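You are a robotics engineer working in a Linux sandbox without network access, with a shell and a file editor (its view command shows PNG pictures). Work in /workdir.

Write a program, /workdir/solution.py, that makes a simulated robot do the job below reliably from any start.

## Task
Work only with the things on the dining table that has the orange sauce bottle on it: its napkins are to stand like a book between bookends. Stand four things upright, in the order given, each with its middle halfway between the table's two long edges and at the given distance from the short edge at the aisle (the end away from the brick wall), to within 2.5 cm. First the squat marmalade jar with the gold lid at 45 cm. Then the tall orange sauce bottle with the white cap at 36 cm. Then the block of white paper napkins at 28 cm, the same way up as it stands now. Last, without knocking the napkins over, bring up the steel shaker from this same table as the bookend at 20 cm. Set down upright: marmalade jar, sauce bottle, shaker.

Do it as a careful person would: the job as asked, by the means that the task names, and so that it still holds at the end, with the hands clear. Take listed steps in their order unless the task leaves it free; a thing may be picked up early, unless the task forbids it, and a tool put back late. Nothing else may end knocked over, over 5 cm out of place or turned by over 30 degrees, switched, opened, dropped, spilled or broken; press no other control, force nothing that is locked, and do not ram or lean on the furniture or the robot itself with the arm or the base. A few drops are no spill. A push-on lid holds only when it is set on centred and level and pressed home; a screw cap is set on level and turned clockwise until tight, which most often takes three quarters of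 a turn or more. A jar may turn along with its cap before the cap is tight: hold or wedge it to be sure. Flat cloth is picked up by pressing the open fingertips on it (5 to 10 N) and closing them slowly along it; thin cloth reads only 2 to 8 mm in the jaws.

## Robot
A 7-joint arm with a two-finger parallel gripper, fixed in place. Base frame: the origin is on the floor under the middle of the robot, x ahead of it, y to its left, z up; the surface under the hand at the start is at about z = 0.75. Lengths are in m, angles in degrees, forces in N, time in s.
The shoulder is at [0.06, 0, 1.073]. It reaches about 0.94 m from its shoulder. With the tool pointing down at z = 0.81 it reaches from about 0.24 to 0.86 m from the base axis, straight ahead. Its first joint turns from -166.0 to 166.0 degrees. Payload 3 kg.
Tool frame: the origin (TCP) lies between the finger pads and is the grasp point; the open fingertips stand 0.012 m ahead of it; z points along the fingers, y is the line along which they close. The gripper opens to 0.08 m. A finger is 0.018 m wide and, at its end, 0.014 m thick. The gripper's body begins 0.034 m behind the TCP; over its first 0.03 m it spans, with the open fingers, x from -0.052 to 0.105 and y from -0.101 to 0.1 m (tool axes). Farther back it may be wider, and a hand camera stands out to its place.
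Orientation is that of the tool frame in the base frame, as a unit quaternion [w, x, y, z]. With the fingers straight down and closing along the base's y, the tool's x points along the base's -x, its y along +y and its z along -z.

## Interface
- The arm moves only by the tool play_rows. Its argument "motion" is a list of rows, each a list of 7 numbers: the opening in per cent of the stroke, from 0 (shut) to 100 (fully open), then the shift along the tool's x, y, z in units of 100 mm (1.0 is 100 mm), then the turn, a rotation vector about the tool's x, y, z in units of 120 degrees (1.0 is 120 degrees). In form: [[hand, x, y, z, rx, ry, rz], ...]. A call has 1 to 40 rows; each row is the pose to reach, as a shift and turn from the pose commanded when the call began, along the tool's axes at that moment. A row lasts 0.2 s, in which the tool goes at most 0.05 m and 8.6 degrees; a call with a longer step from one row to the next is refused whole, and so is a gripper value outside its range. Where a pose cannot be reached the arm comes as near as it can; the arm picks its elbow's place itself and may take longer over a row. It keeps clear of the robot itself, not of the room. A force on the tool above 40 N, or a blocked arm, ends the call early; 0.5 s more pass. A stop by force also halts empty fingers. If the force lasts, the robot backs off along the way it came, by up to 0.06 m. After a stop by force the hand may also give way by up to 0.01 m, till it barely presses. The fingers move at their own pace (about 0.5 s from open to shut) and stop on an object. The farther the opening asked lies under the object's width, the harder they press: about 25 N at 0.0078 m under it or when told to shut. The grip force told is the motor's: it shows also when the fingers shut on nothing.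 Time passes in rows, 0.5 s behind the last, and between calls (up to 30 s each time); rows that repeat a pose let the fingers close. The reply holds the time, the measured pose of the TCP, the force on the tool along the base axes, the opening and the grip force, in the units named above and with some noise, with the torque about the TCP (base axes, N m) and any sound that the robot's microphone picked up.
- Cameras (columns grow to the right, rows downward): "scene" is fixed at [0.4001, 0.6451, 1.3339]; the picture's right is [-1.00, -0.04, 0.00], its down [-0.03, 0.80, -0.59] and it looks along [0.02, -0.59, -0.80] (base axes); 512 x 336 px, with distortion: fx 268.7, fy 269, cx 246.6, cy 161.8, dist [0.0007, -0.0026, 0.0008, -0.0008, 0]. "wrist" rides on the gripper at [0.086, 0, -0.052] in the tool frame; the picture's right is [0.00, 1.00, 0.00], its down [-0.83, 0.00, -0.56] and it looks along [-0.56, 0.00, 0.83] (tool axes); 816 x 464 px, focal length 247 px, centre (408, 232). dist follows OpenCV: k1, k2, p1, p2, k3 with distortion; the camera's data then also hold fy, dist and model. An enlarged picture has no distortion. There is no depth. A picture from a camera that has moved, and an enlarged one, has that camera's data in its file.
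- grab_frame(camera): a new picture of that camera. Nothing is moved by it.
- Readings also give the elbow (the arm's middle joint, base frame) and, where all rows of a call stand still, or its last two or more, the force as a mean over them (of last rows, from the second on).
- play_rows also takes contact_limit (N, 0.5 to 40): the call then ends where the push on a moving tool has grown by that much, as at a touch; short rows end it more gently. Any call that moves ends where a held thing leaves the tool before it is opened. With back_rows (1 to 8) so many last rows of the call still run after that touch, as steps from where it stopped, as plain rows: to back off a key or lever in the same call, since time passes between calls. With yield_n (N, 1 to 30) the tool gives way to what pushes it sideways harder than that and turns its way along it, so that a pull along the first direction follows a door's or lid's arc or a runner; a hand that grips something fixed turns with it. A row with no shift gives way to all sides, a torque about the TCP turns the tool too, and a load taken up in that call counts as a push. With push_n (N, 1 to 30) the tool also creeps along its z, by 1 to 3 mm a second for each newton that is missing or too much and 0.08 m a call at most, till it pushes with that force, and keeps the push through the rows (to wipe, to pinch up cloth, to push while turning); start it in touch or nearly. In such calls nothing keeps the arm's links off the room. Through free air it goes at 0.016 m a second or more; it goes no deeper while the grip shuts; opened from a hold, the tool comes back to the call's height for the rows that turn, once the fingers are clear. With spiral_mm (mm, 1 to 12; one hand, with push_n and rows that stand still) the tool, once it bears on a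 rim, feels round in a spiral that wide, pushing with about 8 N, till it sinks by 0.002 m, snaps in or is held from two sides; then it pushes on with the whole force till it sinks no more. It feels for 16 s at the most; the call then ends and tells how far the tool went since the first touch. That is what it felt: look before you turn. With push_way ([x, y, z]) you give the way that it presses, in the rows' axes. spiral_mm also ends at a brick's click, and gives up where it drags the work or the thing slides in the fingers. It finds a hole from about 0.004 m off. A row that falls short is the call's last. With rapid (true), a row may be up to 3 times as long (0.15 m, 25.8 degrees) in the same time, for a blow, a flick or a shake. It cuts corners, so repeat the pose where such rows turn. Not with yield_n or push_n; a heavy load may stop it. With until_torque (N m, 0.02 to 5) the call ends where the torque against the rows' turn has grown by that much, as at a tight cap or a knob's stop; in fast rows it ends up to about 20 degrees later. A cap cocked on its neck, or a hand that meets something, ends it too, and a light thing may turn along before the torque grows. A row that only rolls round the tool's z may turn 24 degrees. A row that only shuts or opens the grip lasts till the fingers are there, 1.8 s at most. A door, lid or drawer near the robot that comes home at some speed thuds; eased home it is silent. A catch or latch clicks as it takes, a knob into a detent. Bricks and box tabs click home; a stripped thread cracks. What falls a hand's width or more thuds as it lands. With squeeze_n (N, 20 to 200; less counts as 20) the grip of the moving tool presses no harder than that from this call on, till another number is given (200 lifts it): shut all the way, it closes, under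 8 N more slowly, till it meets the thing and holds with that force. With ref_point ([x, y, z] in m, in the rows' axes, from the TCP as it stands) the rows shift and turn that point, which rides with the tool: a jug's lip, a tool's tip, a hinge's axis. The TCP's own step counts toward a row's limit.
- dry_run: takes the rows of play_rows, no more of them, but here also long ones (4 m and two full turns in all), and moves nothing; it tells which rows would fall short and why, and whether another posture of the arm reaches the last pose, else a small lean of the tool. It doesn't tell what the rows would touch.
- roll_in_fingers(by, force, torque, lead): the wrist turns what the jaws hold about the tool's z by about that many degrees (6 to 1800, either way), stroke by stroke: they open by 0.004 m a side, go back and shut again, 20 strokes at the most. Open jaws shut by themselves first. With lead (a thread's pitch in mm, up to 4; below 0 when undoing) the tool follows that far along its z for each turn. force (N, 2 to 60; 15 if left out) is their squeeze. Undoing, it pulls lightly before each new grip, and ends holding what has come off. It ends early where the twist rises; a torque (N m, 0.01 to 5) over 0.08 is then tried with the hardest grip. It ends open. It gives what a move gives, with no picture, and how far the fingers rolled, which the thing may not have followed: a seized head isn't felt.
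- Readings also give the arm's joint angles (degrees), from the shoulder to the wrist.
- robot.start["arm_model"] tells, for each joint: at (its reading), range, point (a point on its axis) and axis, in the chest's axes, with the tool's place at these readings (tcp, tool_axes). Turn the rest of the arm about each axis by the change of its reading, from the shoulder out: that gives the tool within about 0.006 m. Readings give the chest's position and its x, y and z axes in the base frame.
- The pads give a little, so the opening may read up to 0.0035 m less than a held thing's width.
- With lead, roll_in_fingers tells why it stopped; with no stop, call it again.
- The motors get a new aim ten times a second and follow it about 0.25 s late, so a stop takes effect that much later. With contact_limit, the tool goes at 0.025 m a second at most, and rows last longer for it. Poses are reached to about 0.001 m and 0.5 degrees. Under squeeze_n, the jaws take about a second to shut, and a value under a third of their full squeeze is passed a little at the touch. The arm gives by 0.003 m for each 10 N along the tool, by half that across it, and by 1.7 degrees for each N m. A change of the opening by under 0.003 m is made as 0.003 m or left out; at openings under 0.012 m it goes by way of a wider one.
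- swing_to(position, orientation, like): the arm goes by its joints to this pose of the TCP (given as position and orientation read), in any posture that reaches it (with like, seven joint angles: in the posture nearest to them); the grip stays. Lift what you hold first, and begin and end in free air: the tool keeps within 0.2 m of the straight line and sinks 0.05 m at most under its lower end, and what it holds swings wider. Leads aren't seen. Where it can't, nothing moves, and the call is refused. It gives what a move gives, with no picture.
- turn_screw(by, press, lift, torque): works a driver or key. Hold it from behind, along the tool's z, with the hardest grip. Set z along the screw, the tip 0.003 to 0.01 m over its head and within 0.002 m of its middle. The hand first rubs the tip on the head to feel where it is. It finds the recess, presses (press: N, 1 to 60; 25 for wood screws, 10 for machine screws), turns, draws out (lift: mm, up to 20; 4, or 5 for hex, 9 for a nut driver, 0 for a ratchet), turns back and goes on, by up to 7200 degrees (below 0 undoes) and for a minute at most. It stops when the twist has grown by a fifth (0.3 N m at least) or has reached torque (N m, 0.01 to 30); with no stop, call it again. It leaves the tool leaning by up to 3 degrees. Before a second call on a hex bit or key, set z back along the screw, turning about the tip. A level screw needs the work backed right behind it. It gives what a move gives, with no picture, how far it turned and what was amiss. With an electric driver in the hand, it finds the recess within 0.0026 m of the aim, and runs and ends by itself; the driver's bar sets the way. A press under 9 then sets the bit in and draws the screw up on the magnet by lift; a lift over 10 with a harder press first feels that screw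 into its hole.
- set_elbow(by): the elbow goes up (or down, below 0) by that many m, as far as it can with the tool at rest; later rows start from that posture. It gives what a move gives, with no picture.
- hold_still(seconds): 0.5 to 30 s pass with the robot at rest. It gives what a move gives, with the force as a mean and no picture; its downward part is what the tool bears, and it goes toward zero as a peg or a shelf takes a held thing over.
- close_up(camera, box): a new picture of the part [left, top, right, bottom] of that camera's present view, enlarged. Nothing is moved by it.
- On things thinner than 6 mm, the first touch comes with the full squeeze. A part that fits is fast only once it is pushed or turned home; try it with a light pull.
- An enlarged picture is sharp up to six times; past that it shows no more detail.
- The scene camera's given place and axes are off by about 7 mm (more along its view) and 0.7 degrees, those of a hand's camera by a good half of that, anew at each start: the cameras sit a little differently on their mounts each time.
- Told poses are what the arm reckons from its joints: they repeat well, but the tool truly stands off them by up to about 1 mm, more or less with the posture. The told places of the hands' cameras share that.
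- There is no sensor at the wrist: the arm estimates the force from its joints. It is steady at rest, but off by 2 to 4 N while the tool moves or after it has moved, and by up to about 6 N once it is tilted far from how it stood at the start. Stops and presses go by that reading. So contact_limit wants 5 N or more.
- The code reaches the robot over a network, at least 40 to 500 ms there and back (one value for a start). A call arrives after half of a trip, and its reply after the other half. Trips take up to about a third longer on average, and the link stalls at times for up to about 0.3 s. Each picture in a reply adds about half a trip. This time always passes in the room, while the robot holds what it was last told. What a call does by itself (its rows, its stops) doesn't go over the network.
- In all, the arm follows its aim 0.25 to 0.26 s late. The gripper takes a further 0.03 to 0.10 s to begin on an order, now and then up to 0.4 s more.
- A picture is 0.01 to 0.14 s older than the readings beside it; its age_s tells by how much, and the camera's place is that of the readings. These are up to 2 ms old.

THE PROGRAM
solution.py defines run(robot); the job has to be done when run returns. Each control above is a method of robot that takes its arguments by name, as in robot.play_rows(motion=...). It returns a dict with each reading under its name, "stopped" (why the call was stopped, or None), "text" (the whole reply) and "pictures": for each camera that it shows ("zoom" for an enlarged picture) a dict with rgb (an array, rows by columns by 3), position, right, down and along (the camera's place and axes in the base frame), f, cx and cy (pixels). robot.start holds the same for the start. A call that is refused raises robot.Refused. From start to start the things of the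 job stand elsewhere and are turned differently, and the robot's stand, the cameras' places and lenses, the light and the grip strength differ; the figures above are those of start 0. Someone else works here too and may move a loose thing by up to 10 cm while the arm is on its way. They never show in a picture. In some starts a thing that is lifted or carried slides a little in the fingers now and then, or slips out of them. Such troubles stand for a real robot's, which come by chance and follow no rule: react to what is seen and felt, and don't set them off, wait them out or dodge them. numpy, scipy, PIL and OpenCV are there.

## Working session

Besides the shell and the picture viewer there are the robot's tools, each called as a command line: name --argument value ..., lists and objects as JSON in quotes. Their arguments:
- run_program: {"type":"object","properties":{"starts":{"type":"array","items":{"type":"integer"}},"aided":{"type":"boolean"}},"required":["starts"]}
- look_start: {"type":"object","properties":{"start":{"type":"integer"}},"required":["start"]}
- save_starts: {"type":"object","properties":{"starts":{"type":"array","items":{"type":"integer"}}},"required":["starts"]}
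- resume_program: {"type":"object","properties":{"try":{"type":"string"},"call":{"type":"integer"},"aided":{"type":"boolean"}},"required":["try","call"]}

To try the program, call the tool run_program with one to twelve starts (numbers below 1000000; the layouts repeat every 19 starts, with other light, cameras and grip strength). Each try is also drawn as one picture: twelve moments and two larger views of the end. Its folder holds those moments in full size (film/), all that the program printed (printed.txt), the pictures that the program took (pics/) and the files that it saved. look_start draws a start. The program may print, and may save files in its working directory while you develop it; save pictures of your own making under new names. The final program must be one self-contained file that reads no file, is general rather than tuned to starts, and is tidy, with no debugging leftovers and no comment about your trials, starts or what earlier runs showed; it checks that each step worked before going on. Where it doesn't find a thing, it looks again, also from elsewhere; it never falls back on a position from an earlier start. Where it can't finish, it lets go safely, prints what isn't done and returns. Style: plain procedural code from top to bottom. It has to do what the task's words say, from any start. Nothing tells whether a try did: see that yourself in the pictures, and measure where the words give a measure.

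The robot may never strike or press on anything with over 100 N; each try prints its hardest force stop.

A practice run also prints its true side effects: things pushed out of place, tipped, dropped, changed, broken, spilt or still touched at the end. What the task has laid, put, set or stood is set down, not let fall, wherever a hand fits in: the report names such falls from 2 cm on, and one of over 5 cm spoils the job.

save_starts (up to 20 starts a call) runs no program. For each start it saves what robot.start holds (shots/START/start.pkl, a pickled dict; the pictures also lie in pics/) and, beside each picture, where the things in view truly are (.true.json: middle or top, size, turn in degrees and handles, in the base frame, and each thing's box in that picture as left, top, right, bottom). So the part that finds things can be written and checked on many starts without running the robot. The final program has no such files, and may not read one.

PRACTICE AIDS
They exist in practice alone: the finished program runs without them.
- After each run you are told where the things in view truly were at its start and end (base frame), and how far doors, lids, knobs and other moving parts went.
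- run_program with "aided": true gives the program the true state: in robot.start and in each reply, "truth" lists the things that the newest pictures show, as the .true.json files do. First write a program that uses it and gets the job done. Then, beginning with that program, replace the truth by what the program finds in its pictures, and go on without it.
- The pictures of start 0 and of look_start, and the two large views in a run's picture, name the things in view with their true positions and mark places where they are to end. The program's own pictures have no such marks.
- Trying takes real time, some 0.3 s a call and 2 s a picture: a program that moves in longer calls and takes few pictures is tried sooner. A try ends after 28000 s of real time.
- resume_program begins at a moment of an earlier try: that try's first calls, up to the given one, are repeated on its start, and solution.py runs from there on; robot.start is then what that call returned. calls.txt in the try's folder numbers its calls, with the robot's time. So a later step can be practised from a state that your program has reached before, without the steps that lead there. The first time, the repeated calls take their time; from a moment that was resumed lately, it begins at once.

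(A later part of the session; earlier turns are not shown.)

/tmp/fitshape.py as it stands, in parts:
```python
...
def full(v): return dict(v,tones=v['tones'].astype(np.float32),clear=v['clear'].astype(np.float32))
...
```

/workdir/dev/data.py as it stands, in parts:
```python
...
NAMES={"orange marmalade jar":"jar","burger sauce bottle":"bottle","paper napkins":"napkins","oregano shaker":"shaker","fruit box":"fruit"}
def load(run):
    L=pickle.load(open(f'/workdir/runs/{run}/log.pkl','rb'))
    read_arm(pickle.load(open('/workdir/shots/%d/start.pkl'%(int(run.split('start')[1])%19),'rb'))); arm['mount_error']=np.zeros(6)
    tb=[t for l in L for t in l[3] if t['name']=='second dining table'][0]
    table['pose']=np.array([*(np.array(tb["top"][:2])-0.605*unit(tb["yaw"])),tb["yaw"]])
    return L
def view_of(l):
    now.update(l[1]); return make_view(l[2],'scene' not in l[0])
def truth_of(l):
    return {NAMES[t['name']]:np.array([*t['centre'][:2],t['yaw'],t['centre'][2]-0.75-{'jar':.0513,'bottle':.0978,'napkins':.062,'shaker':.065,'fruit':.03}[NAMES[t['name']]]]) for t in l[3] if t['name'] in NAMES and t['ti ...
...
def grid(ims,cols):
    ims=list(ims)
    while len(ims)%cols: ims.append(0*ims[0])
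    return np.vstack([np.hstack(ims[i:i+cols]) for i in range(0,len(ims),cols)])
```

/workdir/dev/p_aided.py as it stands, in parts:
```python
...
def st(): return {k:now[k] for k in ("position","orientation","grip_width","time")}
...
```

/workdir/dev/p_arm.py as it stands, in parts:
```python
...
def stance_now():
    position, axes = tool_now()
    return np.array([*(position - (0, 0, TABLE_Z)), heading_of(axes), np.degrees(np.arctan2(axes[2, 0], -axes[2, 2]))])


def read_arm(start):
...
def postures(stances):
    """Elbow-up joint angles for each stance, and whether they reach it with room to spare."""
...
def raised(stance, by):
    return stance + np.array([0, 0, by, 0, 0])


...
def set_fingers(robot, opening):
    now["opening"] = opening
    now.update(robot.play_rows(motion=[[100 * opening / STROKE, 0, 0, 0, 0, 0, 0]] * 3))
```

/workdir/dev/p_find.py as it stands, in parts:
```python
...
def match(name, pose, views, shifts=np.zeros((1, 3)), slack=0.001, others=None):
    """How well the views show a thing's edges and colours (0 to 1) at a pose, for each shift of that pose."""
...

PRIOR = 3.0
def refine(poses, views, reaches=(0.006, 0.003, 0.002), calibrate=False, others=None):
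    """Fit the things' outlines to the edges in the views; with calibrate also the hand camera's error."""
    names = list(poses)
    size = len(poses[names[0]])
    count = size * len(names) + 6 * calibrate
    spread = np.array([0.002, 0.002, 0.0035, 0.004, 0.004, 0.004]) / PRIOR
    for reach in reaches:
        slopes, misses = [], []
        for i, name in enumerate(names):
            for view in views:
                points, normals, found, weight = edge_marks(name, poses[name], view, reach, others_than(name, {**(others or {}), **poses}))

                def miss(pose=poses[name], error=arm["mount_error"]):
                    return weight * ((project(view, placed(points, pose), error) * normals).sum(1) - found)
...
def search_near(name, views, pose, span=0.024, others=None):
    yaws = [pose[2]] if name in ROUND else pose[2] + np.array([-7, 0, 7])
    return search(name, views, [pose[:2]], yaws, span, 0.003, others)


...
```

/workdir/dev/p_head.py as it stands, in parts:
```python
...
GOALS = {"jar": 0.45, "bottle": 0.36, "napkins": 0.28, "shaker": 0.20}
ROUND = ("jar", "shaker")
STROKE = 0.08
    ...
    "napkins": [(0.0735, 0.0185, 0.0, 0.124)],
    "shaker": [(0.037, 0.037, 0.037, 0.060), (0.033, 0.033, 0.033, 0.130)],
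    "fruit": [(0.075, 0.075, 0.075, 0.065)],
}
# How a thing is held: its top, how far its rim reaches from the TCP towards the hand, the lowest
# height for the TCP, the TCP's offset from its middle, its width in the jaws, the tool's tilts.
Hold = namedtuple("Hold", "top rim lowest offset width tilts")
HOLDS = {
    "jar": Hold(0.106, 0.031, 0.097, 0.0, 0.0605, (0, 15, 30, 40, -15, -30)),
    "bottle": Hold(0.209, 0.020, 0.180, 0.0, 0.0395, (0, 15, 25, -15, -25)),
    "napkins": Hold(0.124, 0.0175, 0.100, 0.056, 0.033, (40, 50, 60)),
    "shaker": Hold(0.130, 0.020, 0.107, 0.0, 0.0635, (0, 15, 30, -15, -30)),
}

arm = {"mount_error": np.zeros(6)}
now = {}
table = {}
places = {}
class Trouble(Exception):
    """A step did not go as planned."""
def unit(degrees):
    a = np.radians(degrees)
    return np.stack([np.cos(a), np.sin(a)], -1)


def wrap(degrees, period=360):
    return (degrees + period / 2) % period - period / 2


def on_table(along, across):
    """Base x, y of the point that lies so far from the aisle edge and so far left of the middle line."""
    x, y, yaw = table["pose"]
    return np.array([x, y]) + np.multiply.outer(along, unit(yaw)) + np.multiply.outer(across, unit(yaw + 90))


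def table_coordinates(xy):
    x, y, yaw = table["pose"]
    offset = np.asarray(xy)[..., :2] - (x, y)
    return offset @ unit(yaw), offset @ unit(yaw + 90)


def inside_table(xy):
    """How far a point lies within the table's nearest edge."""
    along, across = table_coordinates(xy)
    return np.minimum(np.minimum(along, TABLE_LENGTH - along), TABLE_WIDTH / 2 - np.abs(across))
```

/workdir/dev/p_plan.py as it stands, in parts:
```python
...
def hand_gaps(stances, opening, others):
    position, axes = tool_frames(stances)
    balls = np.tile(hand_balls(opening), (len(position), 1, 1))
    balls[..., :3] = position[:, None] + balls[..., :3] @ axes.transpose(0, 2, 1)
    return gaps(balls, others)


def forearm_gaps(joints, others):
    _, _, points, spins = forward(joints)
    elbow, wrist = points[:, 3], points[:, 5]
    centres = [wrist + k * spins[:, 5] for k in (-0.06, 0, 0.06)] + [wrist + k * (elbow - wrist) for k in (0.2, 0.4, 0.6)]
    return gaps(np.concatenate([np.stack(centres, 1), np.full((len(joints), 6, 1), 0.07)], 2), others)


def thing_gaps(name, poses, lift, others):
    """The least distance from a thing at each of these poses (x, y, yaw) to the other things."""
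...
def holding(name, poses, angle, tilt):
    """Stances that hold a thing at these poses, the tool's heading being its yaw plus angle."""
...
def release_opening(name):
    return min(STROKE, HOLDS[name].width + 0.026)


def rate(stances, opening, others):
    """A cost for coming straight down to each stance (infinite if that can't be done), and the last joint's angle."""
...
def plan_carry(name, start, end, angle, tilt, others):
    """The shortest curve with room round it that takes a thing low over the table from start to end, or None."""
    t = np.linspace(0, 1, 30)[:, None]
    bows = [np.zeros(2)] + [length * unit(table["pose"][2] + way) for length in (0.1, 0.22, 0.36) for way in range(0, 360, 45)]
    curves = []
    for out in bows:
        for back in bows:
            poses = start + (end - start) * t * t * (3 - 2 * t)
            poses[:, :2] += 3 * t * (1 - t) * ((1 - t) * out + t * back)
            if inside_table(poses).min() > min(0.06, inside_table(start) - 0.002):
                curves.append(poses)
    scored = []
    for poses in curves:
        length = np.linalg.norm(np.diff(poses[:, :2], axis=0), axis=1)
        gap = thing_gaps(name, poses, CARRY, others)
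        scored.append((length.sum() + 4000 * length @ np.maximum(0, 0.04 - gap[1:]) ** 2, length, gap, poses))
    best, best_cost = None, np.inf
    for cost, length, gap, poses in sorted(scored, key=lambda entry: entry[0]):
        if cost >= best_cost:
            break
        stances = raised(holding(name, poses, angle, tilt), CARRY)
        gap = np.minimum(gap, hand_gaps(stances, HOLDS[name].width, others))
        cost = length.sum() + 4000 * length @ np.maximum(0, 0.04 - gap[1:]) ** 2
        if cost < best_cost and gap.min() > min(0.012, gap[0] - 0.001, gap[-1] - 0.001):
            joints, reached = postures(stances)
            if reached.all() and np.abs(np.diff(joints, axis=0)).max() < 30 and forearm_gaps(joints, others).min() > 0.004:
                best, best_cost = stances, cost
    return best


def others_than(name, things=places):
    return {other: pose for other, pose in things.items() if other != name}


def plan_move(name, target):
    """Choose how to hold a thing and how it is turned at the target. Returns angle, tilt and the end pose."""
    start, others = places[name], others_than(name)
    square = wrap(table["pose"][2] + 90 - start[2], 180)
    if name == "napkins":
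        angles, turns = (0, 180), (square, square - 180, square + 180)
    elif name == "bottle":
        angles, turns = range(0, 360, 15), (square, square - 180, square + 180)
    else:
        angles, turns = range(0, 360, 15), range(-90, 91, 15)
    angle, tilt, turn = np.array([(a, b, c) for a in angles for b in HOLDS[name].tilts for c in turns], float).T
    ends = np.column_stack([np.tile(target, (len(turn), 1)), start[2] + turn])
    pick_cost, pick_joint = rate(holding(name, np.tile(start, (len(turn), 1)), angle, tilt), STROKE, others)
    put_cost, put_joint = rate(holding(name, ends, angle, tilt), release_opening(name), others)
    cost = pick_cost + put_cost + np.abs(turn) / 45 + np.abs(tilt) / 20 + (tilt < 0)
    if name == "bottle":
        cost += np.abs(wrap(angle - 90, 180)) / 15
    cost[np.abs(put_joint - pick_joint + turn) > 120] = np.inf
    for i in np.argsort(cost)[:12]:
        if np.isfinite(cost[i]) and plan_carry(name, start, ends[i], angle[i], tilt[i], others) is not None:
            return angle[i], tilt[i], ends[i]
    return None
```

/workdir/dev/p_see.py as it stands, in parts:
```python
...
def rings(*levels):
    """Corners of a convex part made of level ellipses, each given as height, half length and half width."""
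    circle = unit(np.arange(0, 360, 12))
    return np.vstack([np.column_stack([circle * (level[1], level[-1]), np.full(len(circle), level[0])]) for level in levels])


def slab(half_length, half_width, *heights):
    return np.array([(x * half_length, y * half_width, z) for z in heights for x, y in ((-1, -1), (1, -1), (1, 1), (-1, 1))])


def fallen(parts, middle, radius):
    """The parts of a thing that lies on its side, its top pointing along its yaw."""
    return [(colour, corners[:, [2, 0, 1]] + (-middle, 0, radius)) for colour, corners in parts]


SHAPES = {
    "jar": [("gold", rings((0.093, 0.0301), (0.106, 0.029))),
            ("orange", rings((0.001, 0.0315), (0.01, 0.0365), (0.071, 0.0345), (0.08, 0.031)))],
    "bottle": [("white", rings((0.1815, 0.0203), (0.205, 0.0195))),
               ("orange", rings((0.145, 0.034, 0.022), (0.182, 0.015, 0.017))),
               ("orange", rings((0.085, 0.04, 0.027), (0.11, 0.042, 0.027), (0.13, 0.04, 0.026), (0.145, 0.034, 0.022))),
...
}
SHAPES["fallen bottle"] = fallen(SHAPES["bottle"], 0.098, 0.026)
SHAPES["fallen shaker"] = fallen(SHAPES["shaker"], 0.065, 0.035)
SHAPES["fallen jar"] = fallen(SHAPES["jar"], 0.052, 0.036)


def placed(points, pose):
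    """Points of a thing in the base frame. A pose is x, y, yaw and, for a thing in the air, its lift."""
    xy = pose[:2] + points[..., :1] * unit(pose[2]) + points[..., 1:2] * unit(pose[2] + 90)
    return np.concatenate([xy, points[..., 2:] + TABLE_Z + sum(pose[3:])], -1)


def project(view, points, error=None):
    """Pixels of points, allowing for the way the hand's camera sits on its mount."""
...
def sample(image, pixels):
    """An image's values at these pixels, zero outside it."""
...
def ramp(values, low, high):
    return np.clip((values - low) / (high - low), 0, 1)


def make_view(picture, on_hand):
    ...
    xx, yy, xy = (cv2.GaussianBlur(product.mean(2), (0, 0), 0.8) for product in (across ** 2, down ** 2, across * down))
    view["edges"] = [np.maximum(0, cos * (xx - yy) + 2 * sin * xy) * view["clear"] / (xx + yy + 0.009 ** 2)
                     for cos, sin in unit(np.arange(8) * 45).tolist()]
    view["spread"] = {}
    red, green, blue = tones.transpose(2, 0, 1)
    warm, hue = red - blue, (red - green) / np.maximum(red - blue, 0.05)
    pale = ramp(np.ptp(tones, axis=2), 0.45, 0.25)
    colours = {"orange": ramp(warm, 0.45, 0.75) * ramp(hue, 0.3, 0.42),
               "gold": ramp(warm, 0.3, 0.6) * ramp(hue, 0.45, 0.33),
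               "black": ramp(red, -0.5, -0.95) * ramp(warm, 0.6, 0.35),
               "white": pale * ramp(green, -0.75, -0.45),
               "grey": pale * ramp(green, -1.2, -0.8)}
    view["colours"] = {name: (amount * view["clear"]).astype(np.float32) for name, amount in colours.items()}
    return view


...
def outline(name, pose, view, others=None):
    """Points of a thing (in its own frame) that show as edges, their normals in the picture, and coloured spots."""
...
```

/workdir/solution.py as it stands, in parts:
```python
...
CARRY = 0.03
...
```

View /tmp/v.png

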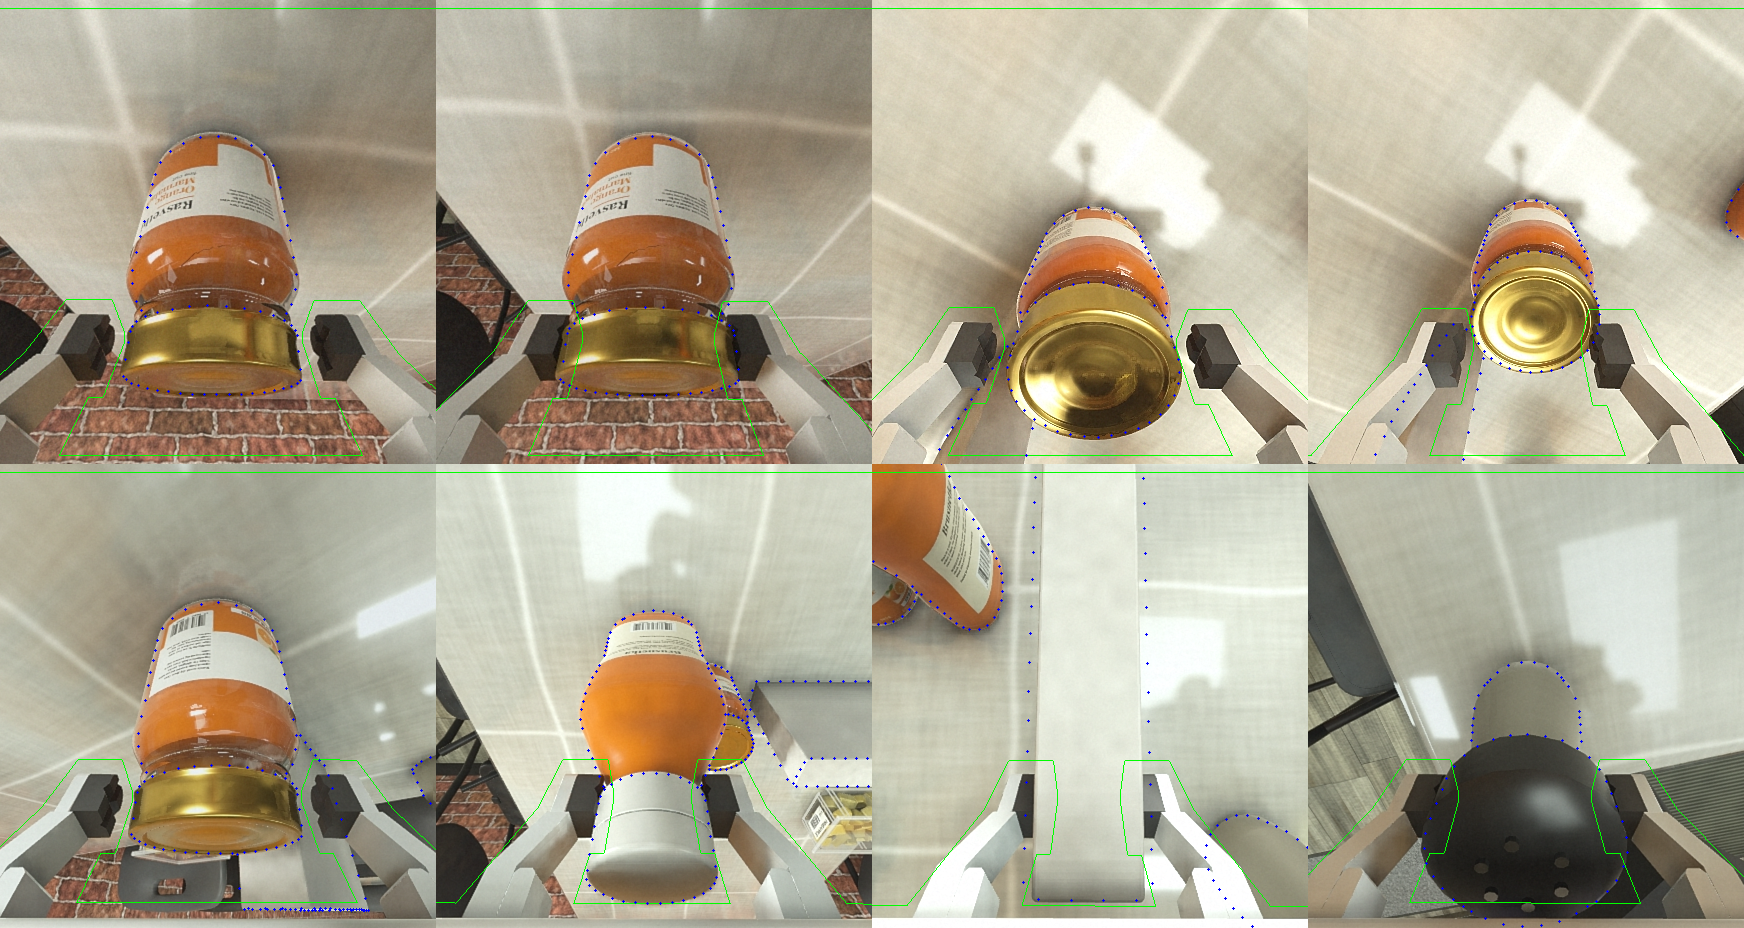

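```bash
cd /workdir; cat > /tmp/t8.py <<'EOF'
exec(open('/workdir/dev/data.py').read())
ERR=pickle.load(open('/tmp/err.pkl','rb'))
for run in sys.argv[1:]:
    L=load(run); arm['mount_error']=ERR[run]; print(run)
    for l in L:
        w=l[0].split()
        if len(w)<2 or w[1] not in('around','lifted','carried'): continue
        n=w[0]; v=view_of(l); s=stance_now()
        t=[t for t in l[3] if NAMES.get(t['name'])==n][0]
        if w[1]=='around': s0=s; ang=s[3]-t['yaw']; print('\n  ',n,end=' '); continue
        pose=np.array([*(s[:2]+HOLDS[n].offset*unit(s[3])),s[3]-ang]); lift=s[2]-s0[2]
        drops=np.arange(-0.003,0.036,0.002)
        sc=np.array([match(n,np.array([*pose,lift-d]),[v],slack=0.001)[0] for d in drops])
        print('[%d t%d: %d %.2f]'%(1000*(lift-(t['centre'][2]-0.75-{'jar':.0513,'bottle':.0978,'napkins':.062,'shaker':.065}[n])),t['tilt'],1000*drops[sc.argmax()],sc.max()),end=' ')
    print()
EOF
python /tmp/t8.py 006_start0 006_start5 006_start16 006_start10 006_start2 006_start6
```

```text
006_start0

   jar [0 t1: -3 0.70] [0 t1: 3 0.65] [0 t1: 3 0.67] [0 t1: 3 0.65] 
   bottle [1 t0: 3 0.89] [1 t0: 1 0.92] [1 t1: 1 0.90] [1 t0: 1 0.91] 
   napkins [0 t1: 13 0.87] [0 t0: 13 0.90] [0 t0: 11 0.87] 
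   shaker [0 t1: 1 0.90] [0 t1: 1 0.91] [0 t0: 1 0.91] [0 t1: 1 0.94] [0 t0: -1 0.95] 
006_start5

   jar [30 t0: 25 0.78] 
   jar [0 t1: 5 0.86] [0 t1: 5 0.82] [0 t0: 11 0.84] [0 t1: 11 0.86] 
   bottle [1 t0: 1 0.95] [0 t0: 1 0.95] [1 t0: 1 0.95] [1 t0: 1 0.94] [1 t0: 1 0.94] 
   napkins [0 t0: 13 0.72] [0 t0: 21 0.78] [0 t0: 19 0.79] [0 t0: 9 0.80] 
   shaker [0 t0: -1 0.92] [0 t0: -1 0.94] [0 t0: 1 0.94] [0 t0: 1 0.96] [0 t0: -1 0.96] 
006_start16

   bottle [1 t1: 3 0.88] [1 t0: 3 0.86] [1 t0: 3 0.86] [1 t0: 3 0.84] 
   jar [0 t0: 3 0.79] [0 t0: 3 0.84] [0 t0: 3 0.79] [0 t0: 5 0.72] [0 t0: -3 0.68] 
   bottle [1 t0: 3 0.86] [2 t1: 3 0.87] [1 t0: 3 0.90] [1 t0: 3 0.91] [1 t1: 3 0.92] [1 t0: 3 0.93] 
   napkins [1 t0: 11 0.87] [0 t0: 9 0.88] [0 t0: 9 0.88] 
   shaker [0 t0: 1 0.93] [0 t1: 1 0.93] [0 t0: -1 0.91] [0 t1: 1 0.95] [0 t1: 1 0.97] 
006_start10

   jar [0 t0: -1 0.96] [0 t0: 1 0.95] [0 t0: -1 0.80] 
   bottle [0 t0: 1 0.96] [1 t0: 1 0.96] [1 t0: 1 0.96] [1 t0: 1 0.96] 
   napkins [17 t1: 23 0.87] 
   napkins [0 t0: 11 0.80] [0 t0: 11 0.79] [0 t0: 11 0.78] [1 t0: 11 0.79] 
   shaker [0 t1: 1 0.88] [0 t1: 1 0.90] [0 t1: 1 0.90] [0 t1: 1 0.93] [0 t1: 3 0.92] 
006_start2

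   jar [0 t0: -3 0.92] [0 t0: 5 0.88] [-1 t1: 3 0.93] [0 t0: 1 0.96] 
   bottle [1 t0: 1 0.95] [0 t0: 1 0.96] [0 t0: 1 0.95] [0 t1: 1 0.95] [0 t0: 1 0.96] 
   napkins [0 t1: 13 0.81] [0 t0: 13 0.80] [0 t0: 15 0.83] [1 t0: 13 0.75] 
   shaker [0 t0: 1 0.92] [0 t0: 1 0.92] [0 t1: 1 0.94] [61 t93: 1 0.47] 
006_start6

   jar [30 t0: 34 0.90] 
   jar [0 t0: 1 0.94] [0 t0: -1 0.96] [0 t0: -1 0.96] [0 t0: -1 0.96] 
   bottle [15 t1: 17 0.95] 
   bottle [0 t0: 3 0.95] [0 t0: 3 0.95] [0 t0: 3 0.95] [0 t0: 3 0.94] [1 t0: 3 0.95] [0 t0: 1 0.95] [1 t0: 1 0.95] [1 t0: 1 0.96] 
   napkins [0 t0: 11 0.85] [19 t8: 31 0.93] 
   napkins [0 t0: 15 0.74] [0 t0: 9 0.79] 
   shaker [18 t0: 19 0.91] 
   shaker [0 t0: 1 0.93] [34 t0: 34 0.91] 
   shaker [0 t1: 3 0.90] [0 t0: 1 0.94] [0 t0: 1 0.96] 
```

```bash
cd /workdir; cat > /tmp/t9.py <<'EOF'
exec(open('/workdir/dev/data.py').read())
ERR=pickle.load(open('/tmp/err.pkl','rb'))
hw=float(sys.argv[1])
SHAPES['napkins']=[("white", slab(0.0735, hw, 0.124)), ("grey", slab(0.0735, hw, 0.0, 0.124))]
SHAPES['jar']=[("gold", rings((0.0925, 0.0303), (0.1055, 0.030))),("orange", rings((0.001, 0.032), (0.008, 0.036), (0.071, 0.0355), (0.08, 0.032)))]
res={n:[] for n in GOALS}
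for run in ['005_start1','006_start0','006_start5','006_start16','006_start10','006_start2','006_start6']:
    L=load(run); arm['mount_error']=ERR[run]
    for l in L:
        w=l[0].split()
        if len(w)<2 or w[1] not in('around','lifted','carried'): continue
        n=w[0]; v=view_of(l); s=stance_now()
        t=[t for t in l[3] if NAMES.get(t['name'])==n][0]
        if w[1]=='around': s0=s; ang=s[3]-t['yaw']; continue
        pose=np.array([*(s[:2]+HOLDS[n].offset*unit(s[3])),s[3]-ang]); lift=s[2]-s0[2]
        drops=np.arange(-0.004,0.037,0.002)
        sc=np.array([match(n,np.array([*pose,lift-d]),[v],slack=0.0005)[0] for d in drops])
        wgt=np.maximum(0,sc-0.9*sc.max())
        p=refine({n:np.array([*pose,lift-drops[sc.argmax()]])},[v],(0.003,0.002))[n]
        res[n].append('[%d: %d %d %.2f]'%(1000*(lift-(t['centre'][2]-0.75-{'jar':.0513,'bottle':.0978,'napkins':.062,'shaker':.065}[n])),1000*wgt@drops/wgt.sum(),1000*(lift-p[3]),sc.max()))
for n in ('jar','napkins'): print(n,' '.join(res[n]))
EOF
python /tmp/t9.py 0.0163
```

```text
jar [30: 29 33 0.86] [0: 5 6 0.95] [0: 6 11 0.94] [0: 3 5 0.61] [0: 3 5 0.57] [0: 4 5 0.59] [0: 4 5 0.62] [30: 26 29 0.73] [0: 8 4 0.82] [0: 10 11 0.80] [0: 10 11 0.81] [0: 7 11 0.82] [0: 2 1 0.78] [0: 0 1 0.81] [0: 2 1 0.73] [0: 4 3 0.66] [0: 4 3 0.66] [0: 0 -1 0.94] [0: 0 0 0.93] [0: 0 0 0.76] [0: 3 1 0.87] [0: 8 6 0.81] [-1: 2 4 0.90] [0: 2 -1 0.95] [30: 32 30 0.82] [0: 0 0 0.94] [0: 0 0 0.95] [0: 0 0 0.95] [0: 0 0 0.95]
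napkins [0: 4 2 0.86] [0: 4 3 0.81] [0: 4 3 0.84] [0: 3 2 0.85] [0: 3 2 0.85] [0: 4 5 0.80] [0: 2 5 0.88] [0: 2 5 0.90] [0: 3 6 0.90] [1: 4 3 0.89] [0: 4 3 0.90] [0: 4 1 0.93] [17: 21 20 0.90] [0: 1 1 0.95] [0: 1 1 0.93] [0: 1 1 0.90] [1: 1 4 0.91] [0: 4 6 0.84] [0: 5 8 0.86] [0: 2 7 0.88] [1: 1 8 0.87] [0: 1 1 0.95] [19: 28 27 0.95] [0: 3 4 0.78] [0: 2 4 0.87]
```

```bash
cd /workdir; python - <<'EOF'
s=open('dev/p_see.py').read()
s=s.replace('''("orange", rings((0.001, 0.0315), (0.01, 0.0365), (0.071, 0.0345), (0.08, 0.031)))]''','''("labelled", rings((0.001, 0.0315), (0.01, 0.0365), (0.071, 0.0345), (0.08, 0.031)))]''')
s=s.replace('''    view["colours"] = {''','''    colours["labelled"] = np.maximum(colours["orange"], 0.5 * colours["white"])
    view["colours"] = {''')
s=s.replace('''SHAPES["fallen bottle"] =''','''SHAPES["held napkins"] = [(colour, corners * (1, 0.87, 1)) for colour, corners in SHAPES["napkins"]]
SHAPES["fallen bottle"] =''')
s+='''

def shown(name, pose, view, others):
    """The share of a thing's outline that a view should show."""
    points = outline(name, pose, view, others)[0]
    return sample(view["clear"], project(view, placed(points, pose))).sum() / len(outline(name, pose, view)[0])
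'''
open('dev/p_see.py','w').write(s)
s=open('dev/p_find.py').read()
s=s.replace('PRIOR = 3.0\n','').replace('np.array([0.002, 0.002, 0.0035, 0.004, 0.004, 0.004]) / PRIOR','np.array([0.0013, 0.0013, 0.002, 0.0027, 0.0027, 0.0027])')
open('dev/p_find.py','w').write(s)
EOF
cat > /tmp/t10.py <<'EOF'
exec(open('/workdir/dev/data.py').read())
ERR=pickle.load(open('/tmp/err.pkl','rb'))
rng=np.random.default_rng(0)
pos={n:[] for n in GOALS}; neg={n:[] for n in GOALS}; bad=[]
for run in ['005_start1','006_start0','006_start5','006_start16','006_start10','006_start6']:
    L=load(run); arm['mount_error']=ERR[run]+rng.normal(size=6)*0.0007
    for i,l in enumerate(L[3:]):
        if l[0].split()[-1] not in('above','hover','around','left','risen','end','survey'): continue
        v=view_of(l); T={n:p[:3] for n,p in truth_of(l).items()}
        for n in GOALS:
            if n not in T: continue
            o=others_than(n,T); sh=shown(n,T[n],v,o)
            if sh<0.6: continue
            p,s=search_near(n,[v],T[n],0.012,o); e=1000*np.linalg.norm(p[:2]-T[n][:2]); pos[n].append((s,e))
            if s<0.6 or e>3.5: bad.append('%s %d %s %s sh%.2f s%.2f e%.0f d%.2f'%(run,i+3,l[0],n,sh,s,e,np.linalg.norm(v['position'][:2]-p[:2])))
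            q=T[n]+[*(rng.uniform(0.035,0.1)*unit(rng.uniform(0,360))),0]
            if shown(n,q,v,o)>0.6 and inside_table(q)>0.03: neg[n].append(search_near(n,[v],q,0.012,o)[1])
for n in GOALS: print(n,len(pos[n]),np.percentile([s for s,e in pos[n]],[0,5,25,50]).round(2),np.percentile([e for s,e in pos[n]],[50,90,100]).round(1),np.percentile(neg[n],[50,90,97,100]).round(2))
print('\n'.join(bad))
EOF
time python /tmp/t10.py
```

```text
jar 96 [0.   0.72 0.86 0.89] [ 1.4  3.  11.5] [0.03 0.14 0.19 0.23]
bottle 107 [0.72 0.82 0.87 0.91] [1.1 2.3 3.1] [0.16 0.36 0.45 0.62]
napkins 125 [0.72 0.78 0.85 0.89] [1.2 2.2 4. ] [0.45 0.65 0.75 0.78]
shaker 94 [0.79 0.86 0.89 0.91] [1.1 2.1 4.7] [0.21 0.39 0.47 0.54]
005_start1 16 jar around jar sh0.89 s0.89 e5 d0.04
006_start0 4 survey jar sh1.00 s0.56 e2 d0.06
006_start0 4 survey napkins sh1.00 s0.85 e4 d0.31
006_start0 4 survey shaker sh0.86 s0.95 e5 d0.46
006_start0 5 survey jar sh1.00 s0.87 e4 d0.37
006_start0 16 bottle hover jar sh1.00 s0.87 e4 d0.36
006_start0 32 shaker above shaker sh1.00 s0.91 e4 d0.07
006_start5 22 bottle hover napkins sh1.00 s0.90 e4 d0.39
006_start16 5 survey jar sh0.90 s0.58 e12 d0.21
006_start16 17 jar around jar sh1.00 s0.74 e5 d0.10
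006_start10 4 survey jar sh1.00 s0.87 e8 d0.13
006_start10 6 jar above jar sh1.00 s0.57 e1 d0.09
006_start6 4 survey jar sh1.00 s0.00 e1 d0.04
real	0m34.434s
user	0m34.268s
sys	0m0.304s
```

```bash
cd /workdir; cat > /tmp/t11.py <<'EOF'
exec(open('/workdir/dev/data.py').read())
ERR=pickle.load(open('/tmp/err.pkl','rb'))
ims=[]
for run,i in (('006_start6',4),('006_start16',5),('006_start10',4),('006_start10',6),('006_start0',4)):
    L=load(run); arm['mount_error']=ERR[run]; l=L[i]; n='jar'
    T={n:p[:3] for n,p in truth_of(l).items()}
    v=view_of(l); px=project(v,placed(np.vstack([c for _,c in SHAPES[n]]),T[n]))
    lo,hi=px.min(0)-12,px.max(0)+12
    c=(lo+hi)/2; r=max(hi-lo)/2; k=150/r
    M=np.array([[k,0,150-k*c[0]],[0,k,150-k*c[1]]])
    im=cv2.warpAffine(v['rgb'][:,:,::-1].copy(),M,(300,300),flags=cv2.INTER_CUBIC)
    pts,nr,spots=outline(n,T[n],v)
    for x,y in project(v,placed(pts,T[n]))@M[:,:2].T+M[:,2]: cv2.circle(im,(int(x),int(y)),1,(255,255,0),-1)
    ims.append(im)
cv2.imwrite('/tmp/v.png',grid(ims,5))
EOF
python /tmp/t11.py
```

```text
(no output)
```

View /tmp/v.png

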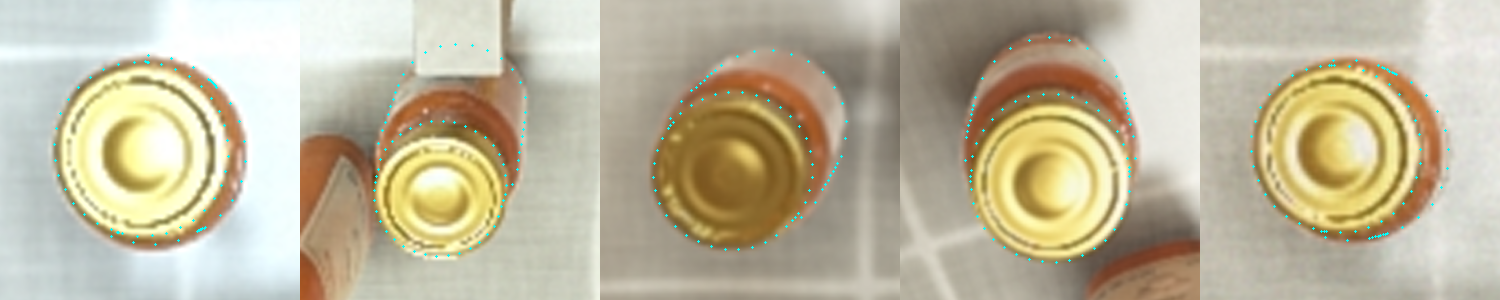

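```bash
cd /workdir; python - <<'EOF'
s=open('dev/p_see.py').read()
s=s.replace('"gold": ramp(warm, 0.3, 0.6) * ramp(hue, 0.45, 0.33),','"gold": ramp(warm + 0.25 * ramp(red, -0.15, 0), 0.3, 0.55) * ramp(hue, 0.45, 0.33),')
s=s.replace('''SHAPES["fallen bottle"] = fallen(SHAPES["bottle"], 0.098, 0.026)
SHAPES["fallen shaker"] = fallen(SHAPES["shaker"], 0.065, 0.035)
SHAPES["fallen jar"] = fallen(SHAPES["jar"], 0.052, 0.036)
''','''SHAPES["fallen bottle"] = fallen(SHAPES["bottle"], 0.098, 0.026)
SHAPES["fallen shaker"] = fallen(SHAPES["shaker"], 0.065, 0.035)
SHAPES["fallen jar"] = fallen(SHAPES["jar"], 0.052, 0.036)
''')
open('dev/p_see.py','w').write(s)

s=open('dev/p_head.py').read()
s=s.replace('''(0.033, 0.033, 0.033, 0.130)]''','''(0.033, 0.033, 0.033, 0.134)]''')
a=s.index('# How a thing is held'); b=s.index('arm = {')
s=s[:a]+'''# How a thing is held: its top, how far its rim reaches from the TCP towards the hand, the lowest
# height for the TCP, the TCP's offset from its middle, its width in the jaws, the tool's tilts.
Hold = namedtuple("Hold", "top rim lowest offset width tilts")
HOLDS = {
    "jar": Hold(0.106, 0.031, 0.097, 0.0, 0.0605, (0, 15, 30, 40, -15, -30)),
    "bottle": Hold(0.209, 0.020, 0.180, 0.0, 0.0395, (0, 15, 25, -15, -25)),
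    "napkins": Hold(0.124, 0.0175, 0.100, 0.056, 0.032, (40, 50, 60)),
    "shaker": Hold(0.136, 0.018, 0.114, 0.0, 0.0635, (0, 15, 30, -15, -30)),
}

'''+s[b:]
open('dev/p_head.py','w').write(s)

s=open('dev/p_arm.py').read()
s=s.replace('''[[100 * opening / STROKE, 0, 0, 0, 0, 0, 0]] * 3))''','''[[100 * opening / STROKE, 0, 0, 0, 0, 0, 0]] * 3, squeeze_n=25))''')
open('dev/p_arm.py','w').write(s)

s=open('dev/p_plan.py').read()
a=s.index('        stances = raised(holding(name, poses'); b=s.index('def others_than')
s=s[:a]+'''        stances = holding(name, poses, angle, tilt)
        gap = np.minimum(gap, hand_gaps(stances, release_opening(name), others))
        cost = length.sum() + 4000 * length @ np.maximum(0, 0.04 - gap[1:]) ** 2
        if cost < best_cost and gap.min() > min(0.01, gap[0] - 0.001, gap[-1] - 0.001):
            joints, reached = postures(stances)
            if reached.all() and np.abs(np.diff(joints, axis=0)).max() < 30 and forearm_gaps(joints, others).min() > 0.004:
                best, best_cost = stances, cost
    return best


'''+s[b:]
a=s.index('def plan_move')
s=s[:a]+'''def plan_move(name, target, things=places):
    """Choose how to hold a thing and how it is turned at the target. Returns angle, tilt and the end pose, or None."""
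    start, others = things[name], others_than(name, things)
    square = wrap(table["pose"][2] + 90 - start[2], 180)
    angles = (0, 180) if name == "napkins" else range(0, 360, 15)
    turns = range(-90, 91, 15) if name in ROUND else (square, square - 180, square + 180)
    angle, tilt, turn = np.array([(a, b, c) for a in angles for b in HOLDS[name].tilts for c in turns], float).T
    ends = np.column_stack([np.tile(target, (len(turn), 1)), start[2] + turn])
    pick_cost, pick_joint = rate(holding(name, np.tile(start, (len(turn), 1)), angle, tilt), STROKE, others)
    put_cost, put_joint = rate(holding(name, ends, angle, tilt), release_opening(name), others)
    cost = pick_cost + put_cost + np.abs(turn) / 45 + np.abs(tilt) / 10 + (tilt < 0)
    if name == "bottle":
        cost += np.abs(wrap(angle - 90, 180)) / 15
    cost[(np.abs(put_joint - pick_joint + turn) > 120) | (thing_gaps(name, ends, 0, others) < 0.005)] = np.inf
    for i in np.argsort(cost)[:12]:
        if np.isfinite(cost[i]) and plan_carry(name, start, ends[i], angle[i], tilt[i], others) is not None:
            return angle[i], tilt[i], ends[i]
    return None


def goal(name):
    return on_table(GOALS[name] - CLOTH_HANG, 0)


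def plan_room(name):
    """Choose a neighbour to set aside so that a thing can be moved. Returns the neighbour and the plan for it."""
    spots = on_table(*np.meshgrid(np.arange(0.09, 0.6, 0.06), (-0.26, -0.2, 0.2, 0.26))).reshape(-1, 2)
    for neighbour in [other for other in reversed(GOALS) if other != name and other in places]:
        others = others_than(neighbour)
        if plan_move(name, goal(name), others) is None:
            continue
        poses = np.column_stack([spots, np.full(len(spots), table["pose"][2] + 90)])
        room = np.minimum(thing_gaps(neighbour, poses, 0, others), 0.12)
        for i in np.argsort(np.linalg.norm(spots - places[neighbour][:2], axis=1) - 4 * room)[:12]:
            plan = plan_move(neighbour, spots[i])
            if plan is not None and plan_move(name, goal(name), {**others, neighbour: plan[2]}) is not None:
                return neighbour, plan
    raise Trouble(f"there is no safe way to move the {name}")
'''
open('dev/p_plan.py','w').write(s)
s=open('dev/p_head.py').read()
s=s.replace('ROUND = (','CLOTH_HANG = 0.010\nROUND = (')
open('dev/p_head.py','w').write(s)
EOF
cat /tmp/tplan.py
```

```text
import pickle,json,time,sys
exec(open('/workdir/solution.py').read())
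np.set_printoptions(suppress=True,precision=3)
for i in range(19):
    s=pickle.load(open(f'shots/{i}/start.pkl','rb')); read_arm(s); places.clear()
    for c in ('scene','wrist'): use(json.load(open(f'shots/{i}/pics/000_{c}.true.json'))['things'])
    places['fruit']=np.array([*on_table(0.485,0.24),0])
    out=[]
    for n,d in GOALS.items():
        t=time.time(); p=plan_move(n,on_table(d-0.012,0))
        if p is None: out.append(n+' NONE'); places[n]=np.array([*on_table(d-0.012,0),table['pose'][2]+90]); continue
        a,tl,e=p; o=others_than(n); path=plan_carry(n,places[n],e,a,tl,o)
        out.append('%s hd%4.0f tl%3.0f turn%4.0f gap %.3f %.3f L%.2f %.0fs'%(n[0],(places[n][2]+a-table['pose'][2])%360,tl,e[2]-places[n][2],hand_gaps(holding(n,places[n],a,tl),.08,o)[0],hand_gaps(holding(n,e,a,tl),release_opening(n),o)[0],np.linalg.norm(np.diff(path[:,:2],axis=0),axis=1).sum(),time.time()-t))
        places[n]=e
    print(i,arm['camera'],' | '.join(out))
```

```bash
cd /workdir; cat > /tmp/tplan.py <<'EOF'
exec(open('/workdir/dev/data.py').read())
def layout(i):
    s=pickle.load(open(f'/workdir/shots/{i}/start.pkl','rb')); read_arm(s); places.clear()
    for c in ('scene','wrist'):
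        for t in json.load(open(f'/workdir/shots/{i}/pics/000_{c}.true.json'))['things']:
            if t['name'] in NAMES: places[NAMES[t['name']]]=np.array([*t['centre'][:2],t['yaw']])
            if t['name']=='second dining table': table['pose']=np.array([*(np.array(t["top"][:2])-0.608*unit(t["yaw"])),t["yaw"]])
    places['fruit']=np.array([*on_table(0.485,0.24),0])
def simulate():
    out=[]; todo=list(GOALS)
    while todo:
        n=todo[0]; t=time.time(); p=plan_move(n,goal(n))
        if p is None:
            try: n,p=plan_room(n)
            except Trouble as e: out.append('FAIL '+str(e)); return out
            out.append('PARK')
        else: todo.pop(0)
        a,tl,e=p; o=others_than(n); path=plan_carry(n,places[n],e,a,tl,o)
        out.append('%s %3.0f/%2.0f/%4.0f g%2.0f,%2.0f L%.2f %.0fs'%(n[0],(places[n][2]+a-table['pose'][2])%360,tl,e[2]-places[n][2],1000*hand_gaps(holding(n,places[n],a,tl),.08,o)[0],1000*hand_gaps(holding(n,e,a,tl),release_opening(n),o)[0],np.linalg.norm(np.diff(path[:,:2],axis=0),axis=1).sum(),time.time()-t))
        places[n]=e
    return out
if __name__=='__main__':
    for i in range(19):
        layout(i); print(i,'|'.join(simulate()))
EOF
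time python /tmp/tplan.py
```

```text
0 j 182/-15/   0 g108,49 L0.21 2s|b 180/ 0/   0 g83,79 L0.19 1s|n 270/40/   0 g17,20 L0.13 0s|s 180/ 0/   0 g140,33 L0.26 2s
1 j 231/30/  45 g34,82 L0.20 2s|b 180/ 0/   0 g203,87 L0.23 1s|n 270/50/   0 g53,21 L0.20 0s|s 180/ 0/   0 g141,33 L0.26 2s
2 j 288/15/  45 g33,74 L0.16 2s|b 180/ 0/   0 g207,60 L0.26 1s|n 270/50/   0 g45,21 L0.16 0s|s 180/ 0/   0 g140,33 L0.26 1s
3 j 294/ 0/   0 g38,80 L0.09 2s|b 180/ 0/   0 g150,87 L0.30 1s|n 270/40/   0 g23,20 L0.08 0s|s 180/ 0/   0 g140,33 L0.26 2s
4 j 106/ 0/   0 g69,96 L0.09 2s|b 180/ 0/   0 g61,87 L0.19 1s|PARK|s 195/ 0/   0 g70,86 L0.03 2s|n 270/40/   0 g22,20 L0.12 0s|s 180/ 0/   0 g166,33 L0.28 1s
5 j 302/15/   0 g47,82 L0.16 2s|b 180/ 0/   0 g205,64 L0.27 1s|n 270/50/   0 g41,21 L0.14 0s|s 180/ 0/   0 g140,33 L0.26 2s
6 j 112/ 0/   0 g37,108 L0.22 2s|b 180/ 0/   0 g111,87 L0.48 1s|n  90/50/   0 g64,21 L0.06 0s|s 180/ 0/   0 g140,33 L0.26 1s
7 j 116/ 0/   0 g45,80 L0.23 2s|b 180/ 0/   0 g67,87 L0.24 1s|n 270/40/   0 g23,20 L0.09 0s|s 180/ 0/   0 g140,33 L0.26 2s
8 j 333/15/   0 g178,93 L0.13 2s|b 180/ 0/   0 g152,87 L0.28 1s|PARK|s 135/ 0/   0 g76,99 L0.03 2s|n 270/40/   0 g21,20 L0.11 0s|s 180/ 0/   0 g166,33 L0.28 2s
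9 j 325/15/   0 g140,94 L0.16 2s|b 180/ 0/   0 g94,87 L0.21 1s|n 270/40/   0 g19,20 L0.09 0s|s 180/ 0/   0 g140,33 L0.26 1s
10 j 343/ 0/   0 g24,58 L0.12 2s|b 180/ 0/   0 g133,50 L0.15 1s|n 270/50/   0 g39,21 L0.20 0s|s 180/ 0/   0 g141,33 L0.26 1s
11 j 260/ 0/   0 g29,37 L0.33 2s|b 180/ 0/   0 g118,55 L0.12 1s|n 270/50/   0 g41,21 L0.20 0s|s 180/ 0/   0 g140,33 L0.26 1s
12 j 335/15/   0 g193,93 L0.19 2s|b 180/ 0/   0 g58,79 L0.15 1s|n 270/40/   0 g23,20 L0.10 0s|s 180/ 0/   0 g141,33 L0.26 1s
13 j 323/30/   0 g157,85 L0.19 2s|b 180/ 0/   0 g183,86 L0.25 1s|n 270/40/   0 g11,20 L0.12 0s|s 180/ 0/   0 g140,33 L0.26 1s
14 j 113/ 0/   0 g82,110 L0.21 2s|b 180/ 0/   0 g121,87 L0.24 1s|PARK|s 135/ 0/   0 g63,86 L0.03 2s|n 270/40/   0 g10,20 L0.12 0s|s 180/ 0/   0 g166,33 L0.28 1s
15 j 117/ 0/   0 g110,113 L0.04 2s|b 180/ 0/   0 g85,87 L0.30 1s|n  90/50/   0 g21,21 L0.15 1s|s 180/ 0/   0 g140,33 L0.26 1s
16 PARK|n 270/40/   0 g11,36 L0.14 7s|j 251/40/  45 g21,90 L0.22 2s|b 180/ 0/   0 g174,87 L0.22 1s|n 270/50/   0 g39,21 L0.22 1s|s 180/ 0/   0 g141,33 L0.26 1s
17 j 332/15/   0 g191,93 L0.16 2s|b 180/ 0/   0 g92,87 L0.25 1s|n  90/50/   0 g 8,21 L0.21 1s|s 180/ 0/   0 g141,33 L0.26 1s
18 j 336/-15/ -30 g45,126 L0.25 2s|b 180/ 0/   0 g134,87 L0.28 1s|n  90/50/   0 g32,21 L0.19 1s|s 180/ 0/   0 g141,33 L0.26 1s
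real	1m36.731s
user	1m36.299s
sys	0m0.304s
```

```bash
cd /workdir; python - <<'EOF'
s=open('dev/p_plan.py').read()
s=s.replace('''        gap = np.minimum(gap, hand_gaps(stances, release_opening(name), others))
''','''        gap = np.min([gap, hand_gaps(raised(stances, CARRY), HOLDS[name].width, others),
                      hand_gaps(stances, release_opening(name), others) + 0.007], axis=0)
''')
s=s.replace('''[other for other in reversed(GOALS) if other != name and other in places]''','''[other for other in ("shaker", "bottle", "jar", "napkins") if other != name and other in places]''')
open('dev/p_plan.py','w').write(s)
EOF
python - <<'EOF'
__name__='x'
exec(open('/tmp/tplan.py').read())
for i in (4,8,14,16):
    layout(i); print(i,'|'.join(simulate()))
EOF
```

```text
4 j 106/ 0/   0 g69,96 L0.09 2s|b 180/ 0/   0 g61,87 L0.19 1s|PARK|s 195/ 0/   0 g70,86 L0.03 2s|n 270/40/   0 g22,20 L0.12 0s|s 180/ 0/   0 g166,33 L0.28 1s
8 j 333/15/   0 g178,93 L0.13 2s|b 180/ 0/   0 g152,87 L0.28 1s|PARK|s 135/ 0/   0 g76,99 L0.03 2s|n 270/40/   0 g21,20 L0.11 0s|s 180/ 0/   0 g166,33 L0.28 2s
14 j 113/ 0/   0 g82,110 L0.21 2s|b 180/ 0/   0 g121,87 L0.24 1s|PARK|s 135/ 0/   0 g63,86 L0.03 2s|n 270/40/   0 g10,20 L0.12 0s|s 180/ 0/   0 g166,33 L0.28 2s
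16 PARK|b 180/ 0/   0 g75,155 L0.13 8s|j 236/-15/ -30 g35,84 L0.24 2s|b 180/ 0/   0 g198,87 L0.33 1s|n 270/40/   0 g11,20 L0.11 0s|s 180/ 0/   0 g141,33 L0.26 2s
```

```bash
cd /workdir; python - <<'EOF'
__name__='x'
exec(open('/tmp/tplan.py').read())
for i in (4,8,14):
    layout(i); yaw=table['pose'][2]
    for n in ('jar','bottle'): places[n]=np.array([*goal(n),yaw+90])
    print(i,{n:np.round(table_coordinates(p),3).tolist() for n,p in places.items()})
    o=others_than('napkins'); st=places['napkins']; e=np.array([*goal('napkins'),st[2]])
    poses=np.linspace(st,e,10)
    for ang in (0,180):
      for tl in (40,50,60):
        S=holding('napkins',poses,ang,tl); j,r=postures(S)
        print('  ',ang,tl,r.all(),(1000*hand_gaps(S,0.058,o)).round().astype(int),(1000*hand_gaps(raised(S,.03),0.032,o)).round().astype(int),(1000*forearm_gaps(j,o)).round().astype(int),int(1000*thing_gaps('napkins',poses,.03,o).min()))
EOF
```

```text
4 {'jar': [0.44, 0.0], 'bottle': [0.35, -0.0], 'napkins': [0.24, 0.121], 'shaker': [0.107, 0.24], 'fruit': [0.485, 0.24]}
   0 40 True [-21 -22 -25 -29 -30 -25 -13  -1  10  20] [-18 -21 -25 -29 -26 -16  -4   8  19  29] [87 85 83 82 83 84 86 90 94 99] 34
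   0 50 True [-22 -25 -28 -29 -28 -18  -9   2  13  21] [-18 -22 -24 -27 -20  -9   0  11  23  29] [ 73  73  75  77  81  85  91  97 104 112] 34
   0 60 True [-22 -25 -28 -29 -22 -18  -6   7  14  21] [-19 -22 -25 -23 -14  -9   3  16  24  30] [ 63  67  72  77  84  91  99 108 117 127] 34
   180 40 True [-1  8 16 25 34 45 57 45 33 20] [16 21 29 39 50 61 65 53 41 29] [76 74 73 72 71 71 71 72 74 77] 34
   180 50 True [-3  1  7 15 25 36 48 45 32 21] [ 7 13 22 32 40 48 58 54 42 29] [65 61 58 56 55 54 54 54 55 57] 34
   180 60 True [-4 -2  3 10 20 31 42 45 32 21] [ 0  7 15 20 28 37 48 53 42 30] [54 48 43 39 36 34 33 32 33 34] 34
8 {'jar': [0.44, 0.0], 'bottle': [0.35, -0.0], 'napkins': [0.225, 0.098], 'shaker': [0.107, 0.24], 'fruit': [0.485, 0.24]}
   0 40 True [ -7 -12 -17 -19 -19 -13  -5   3  12  20] [ -4  -9 -14 -15 -12  -5   4  12  21  29] [95 92 91 90 89 90 91 93 96 99] 34
   0 50 True [ -7 -12 -16 -17 -13 -10  -3   7  16  21] [ -4  -9 -12 -11  -5   0   7  16  26  29] [ 85  85  86  88  90  93  97 101 106 112] 34
   0 60 True [ -7 -12 -17 -19 -16  -8   2  12  17  21] [ -4  -9 -11 -10  -6   1  11  21  27  30] [ 81  83  87  91  96 101 107 113 120 127] 34
   180 40 True [ 2 10 18 28 38 49 54 43 31 20] [17 25 34 45 55 64 63 51 40 29] [74 74 73 72 71 71 72 73 74 77] 34
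   180 50 True [-9 -3  6 17 28 39 50 43 32 21] [ 8 16 26 34 42 51 61 52 41 29] [59 57 56 55 55 54 54 54 55 57] 34
   180 60 True [-19 -10   0  11  22  33  45  43  32  21] [-1  8 13 21 29 39 50 52 41 30] [43 40 37 35 34 33 32 32 33 34] 34
14 {'jar': [0.44, 0.0], 'bottle': [0.35, -0.0], 'napkins': [0.211, 0.104], 'shaker': [0.108, 0.24], 'fruit': [0.485, 0.24]}
   0 40 True [  7   0  -6 -11 -14 -12  -5   2  11  20] [10  4 -3 -8 -8 -4  4 11 21 29] [103 100  97  94  93  92  93  94  96  99] 34
   0 50 True [  7   0  -6  -9 -10  -9  -4   6  17  21] [10  3 -3 -5 -3  0  6 15 26 29] [ 93  91  91  91  93  95  98 102 106 112] 34
   0 60 True [  7   0  -6 -12 -13  -8   1  11  17  21] [ 9  3 -2 -5 -4  1 10 20 28 30] [ 87  88  90  93  97 102 107 113 120 127] 34
   180 40 True [-12   2  10  19  31  43  55  44  33  20] [11 17 26 37 48 59 65 53 41 29] [76 75 74 73 72 72 71 72 74 77] 34
   180 50 True [-16  -9  -4   7  19  32  45  46  33  21] [ 2  8 17 28 36 45 56 55 42 29] [61 59 58 57 56 55 54 54 55 57] 34
   180 60 True [-23 -23 -12   0  13  26  39  46  33  21] [-8 -2  8 13 22 33 45 55 43 30] [46 42 38 36 34 33 32 32 32 34] 34
```

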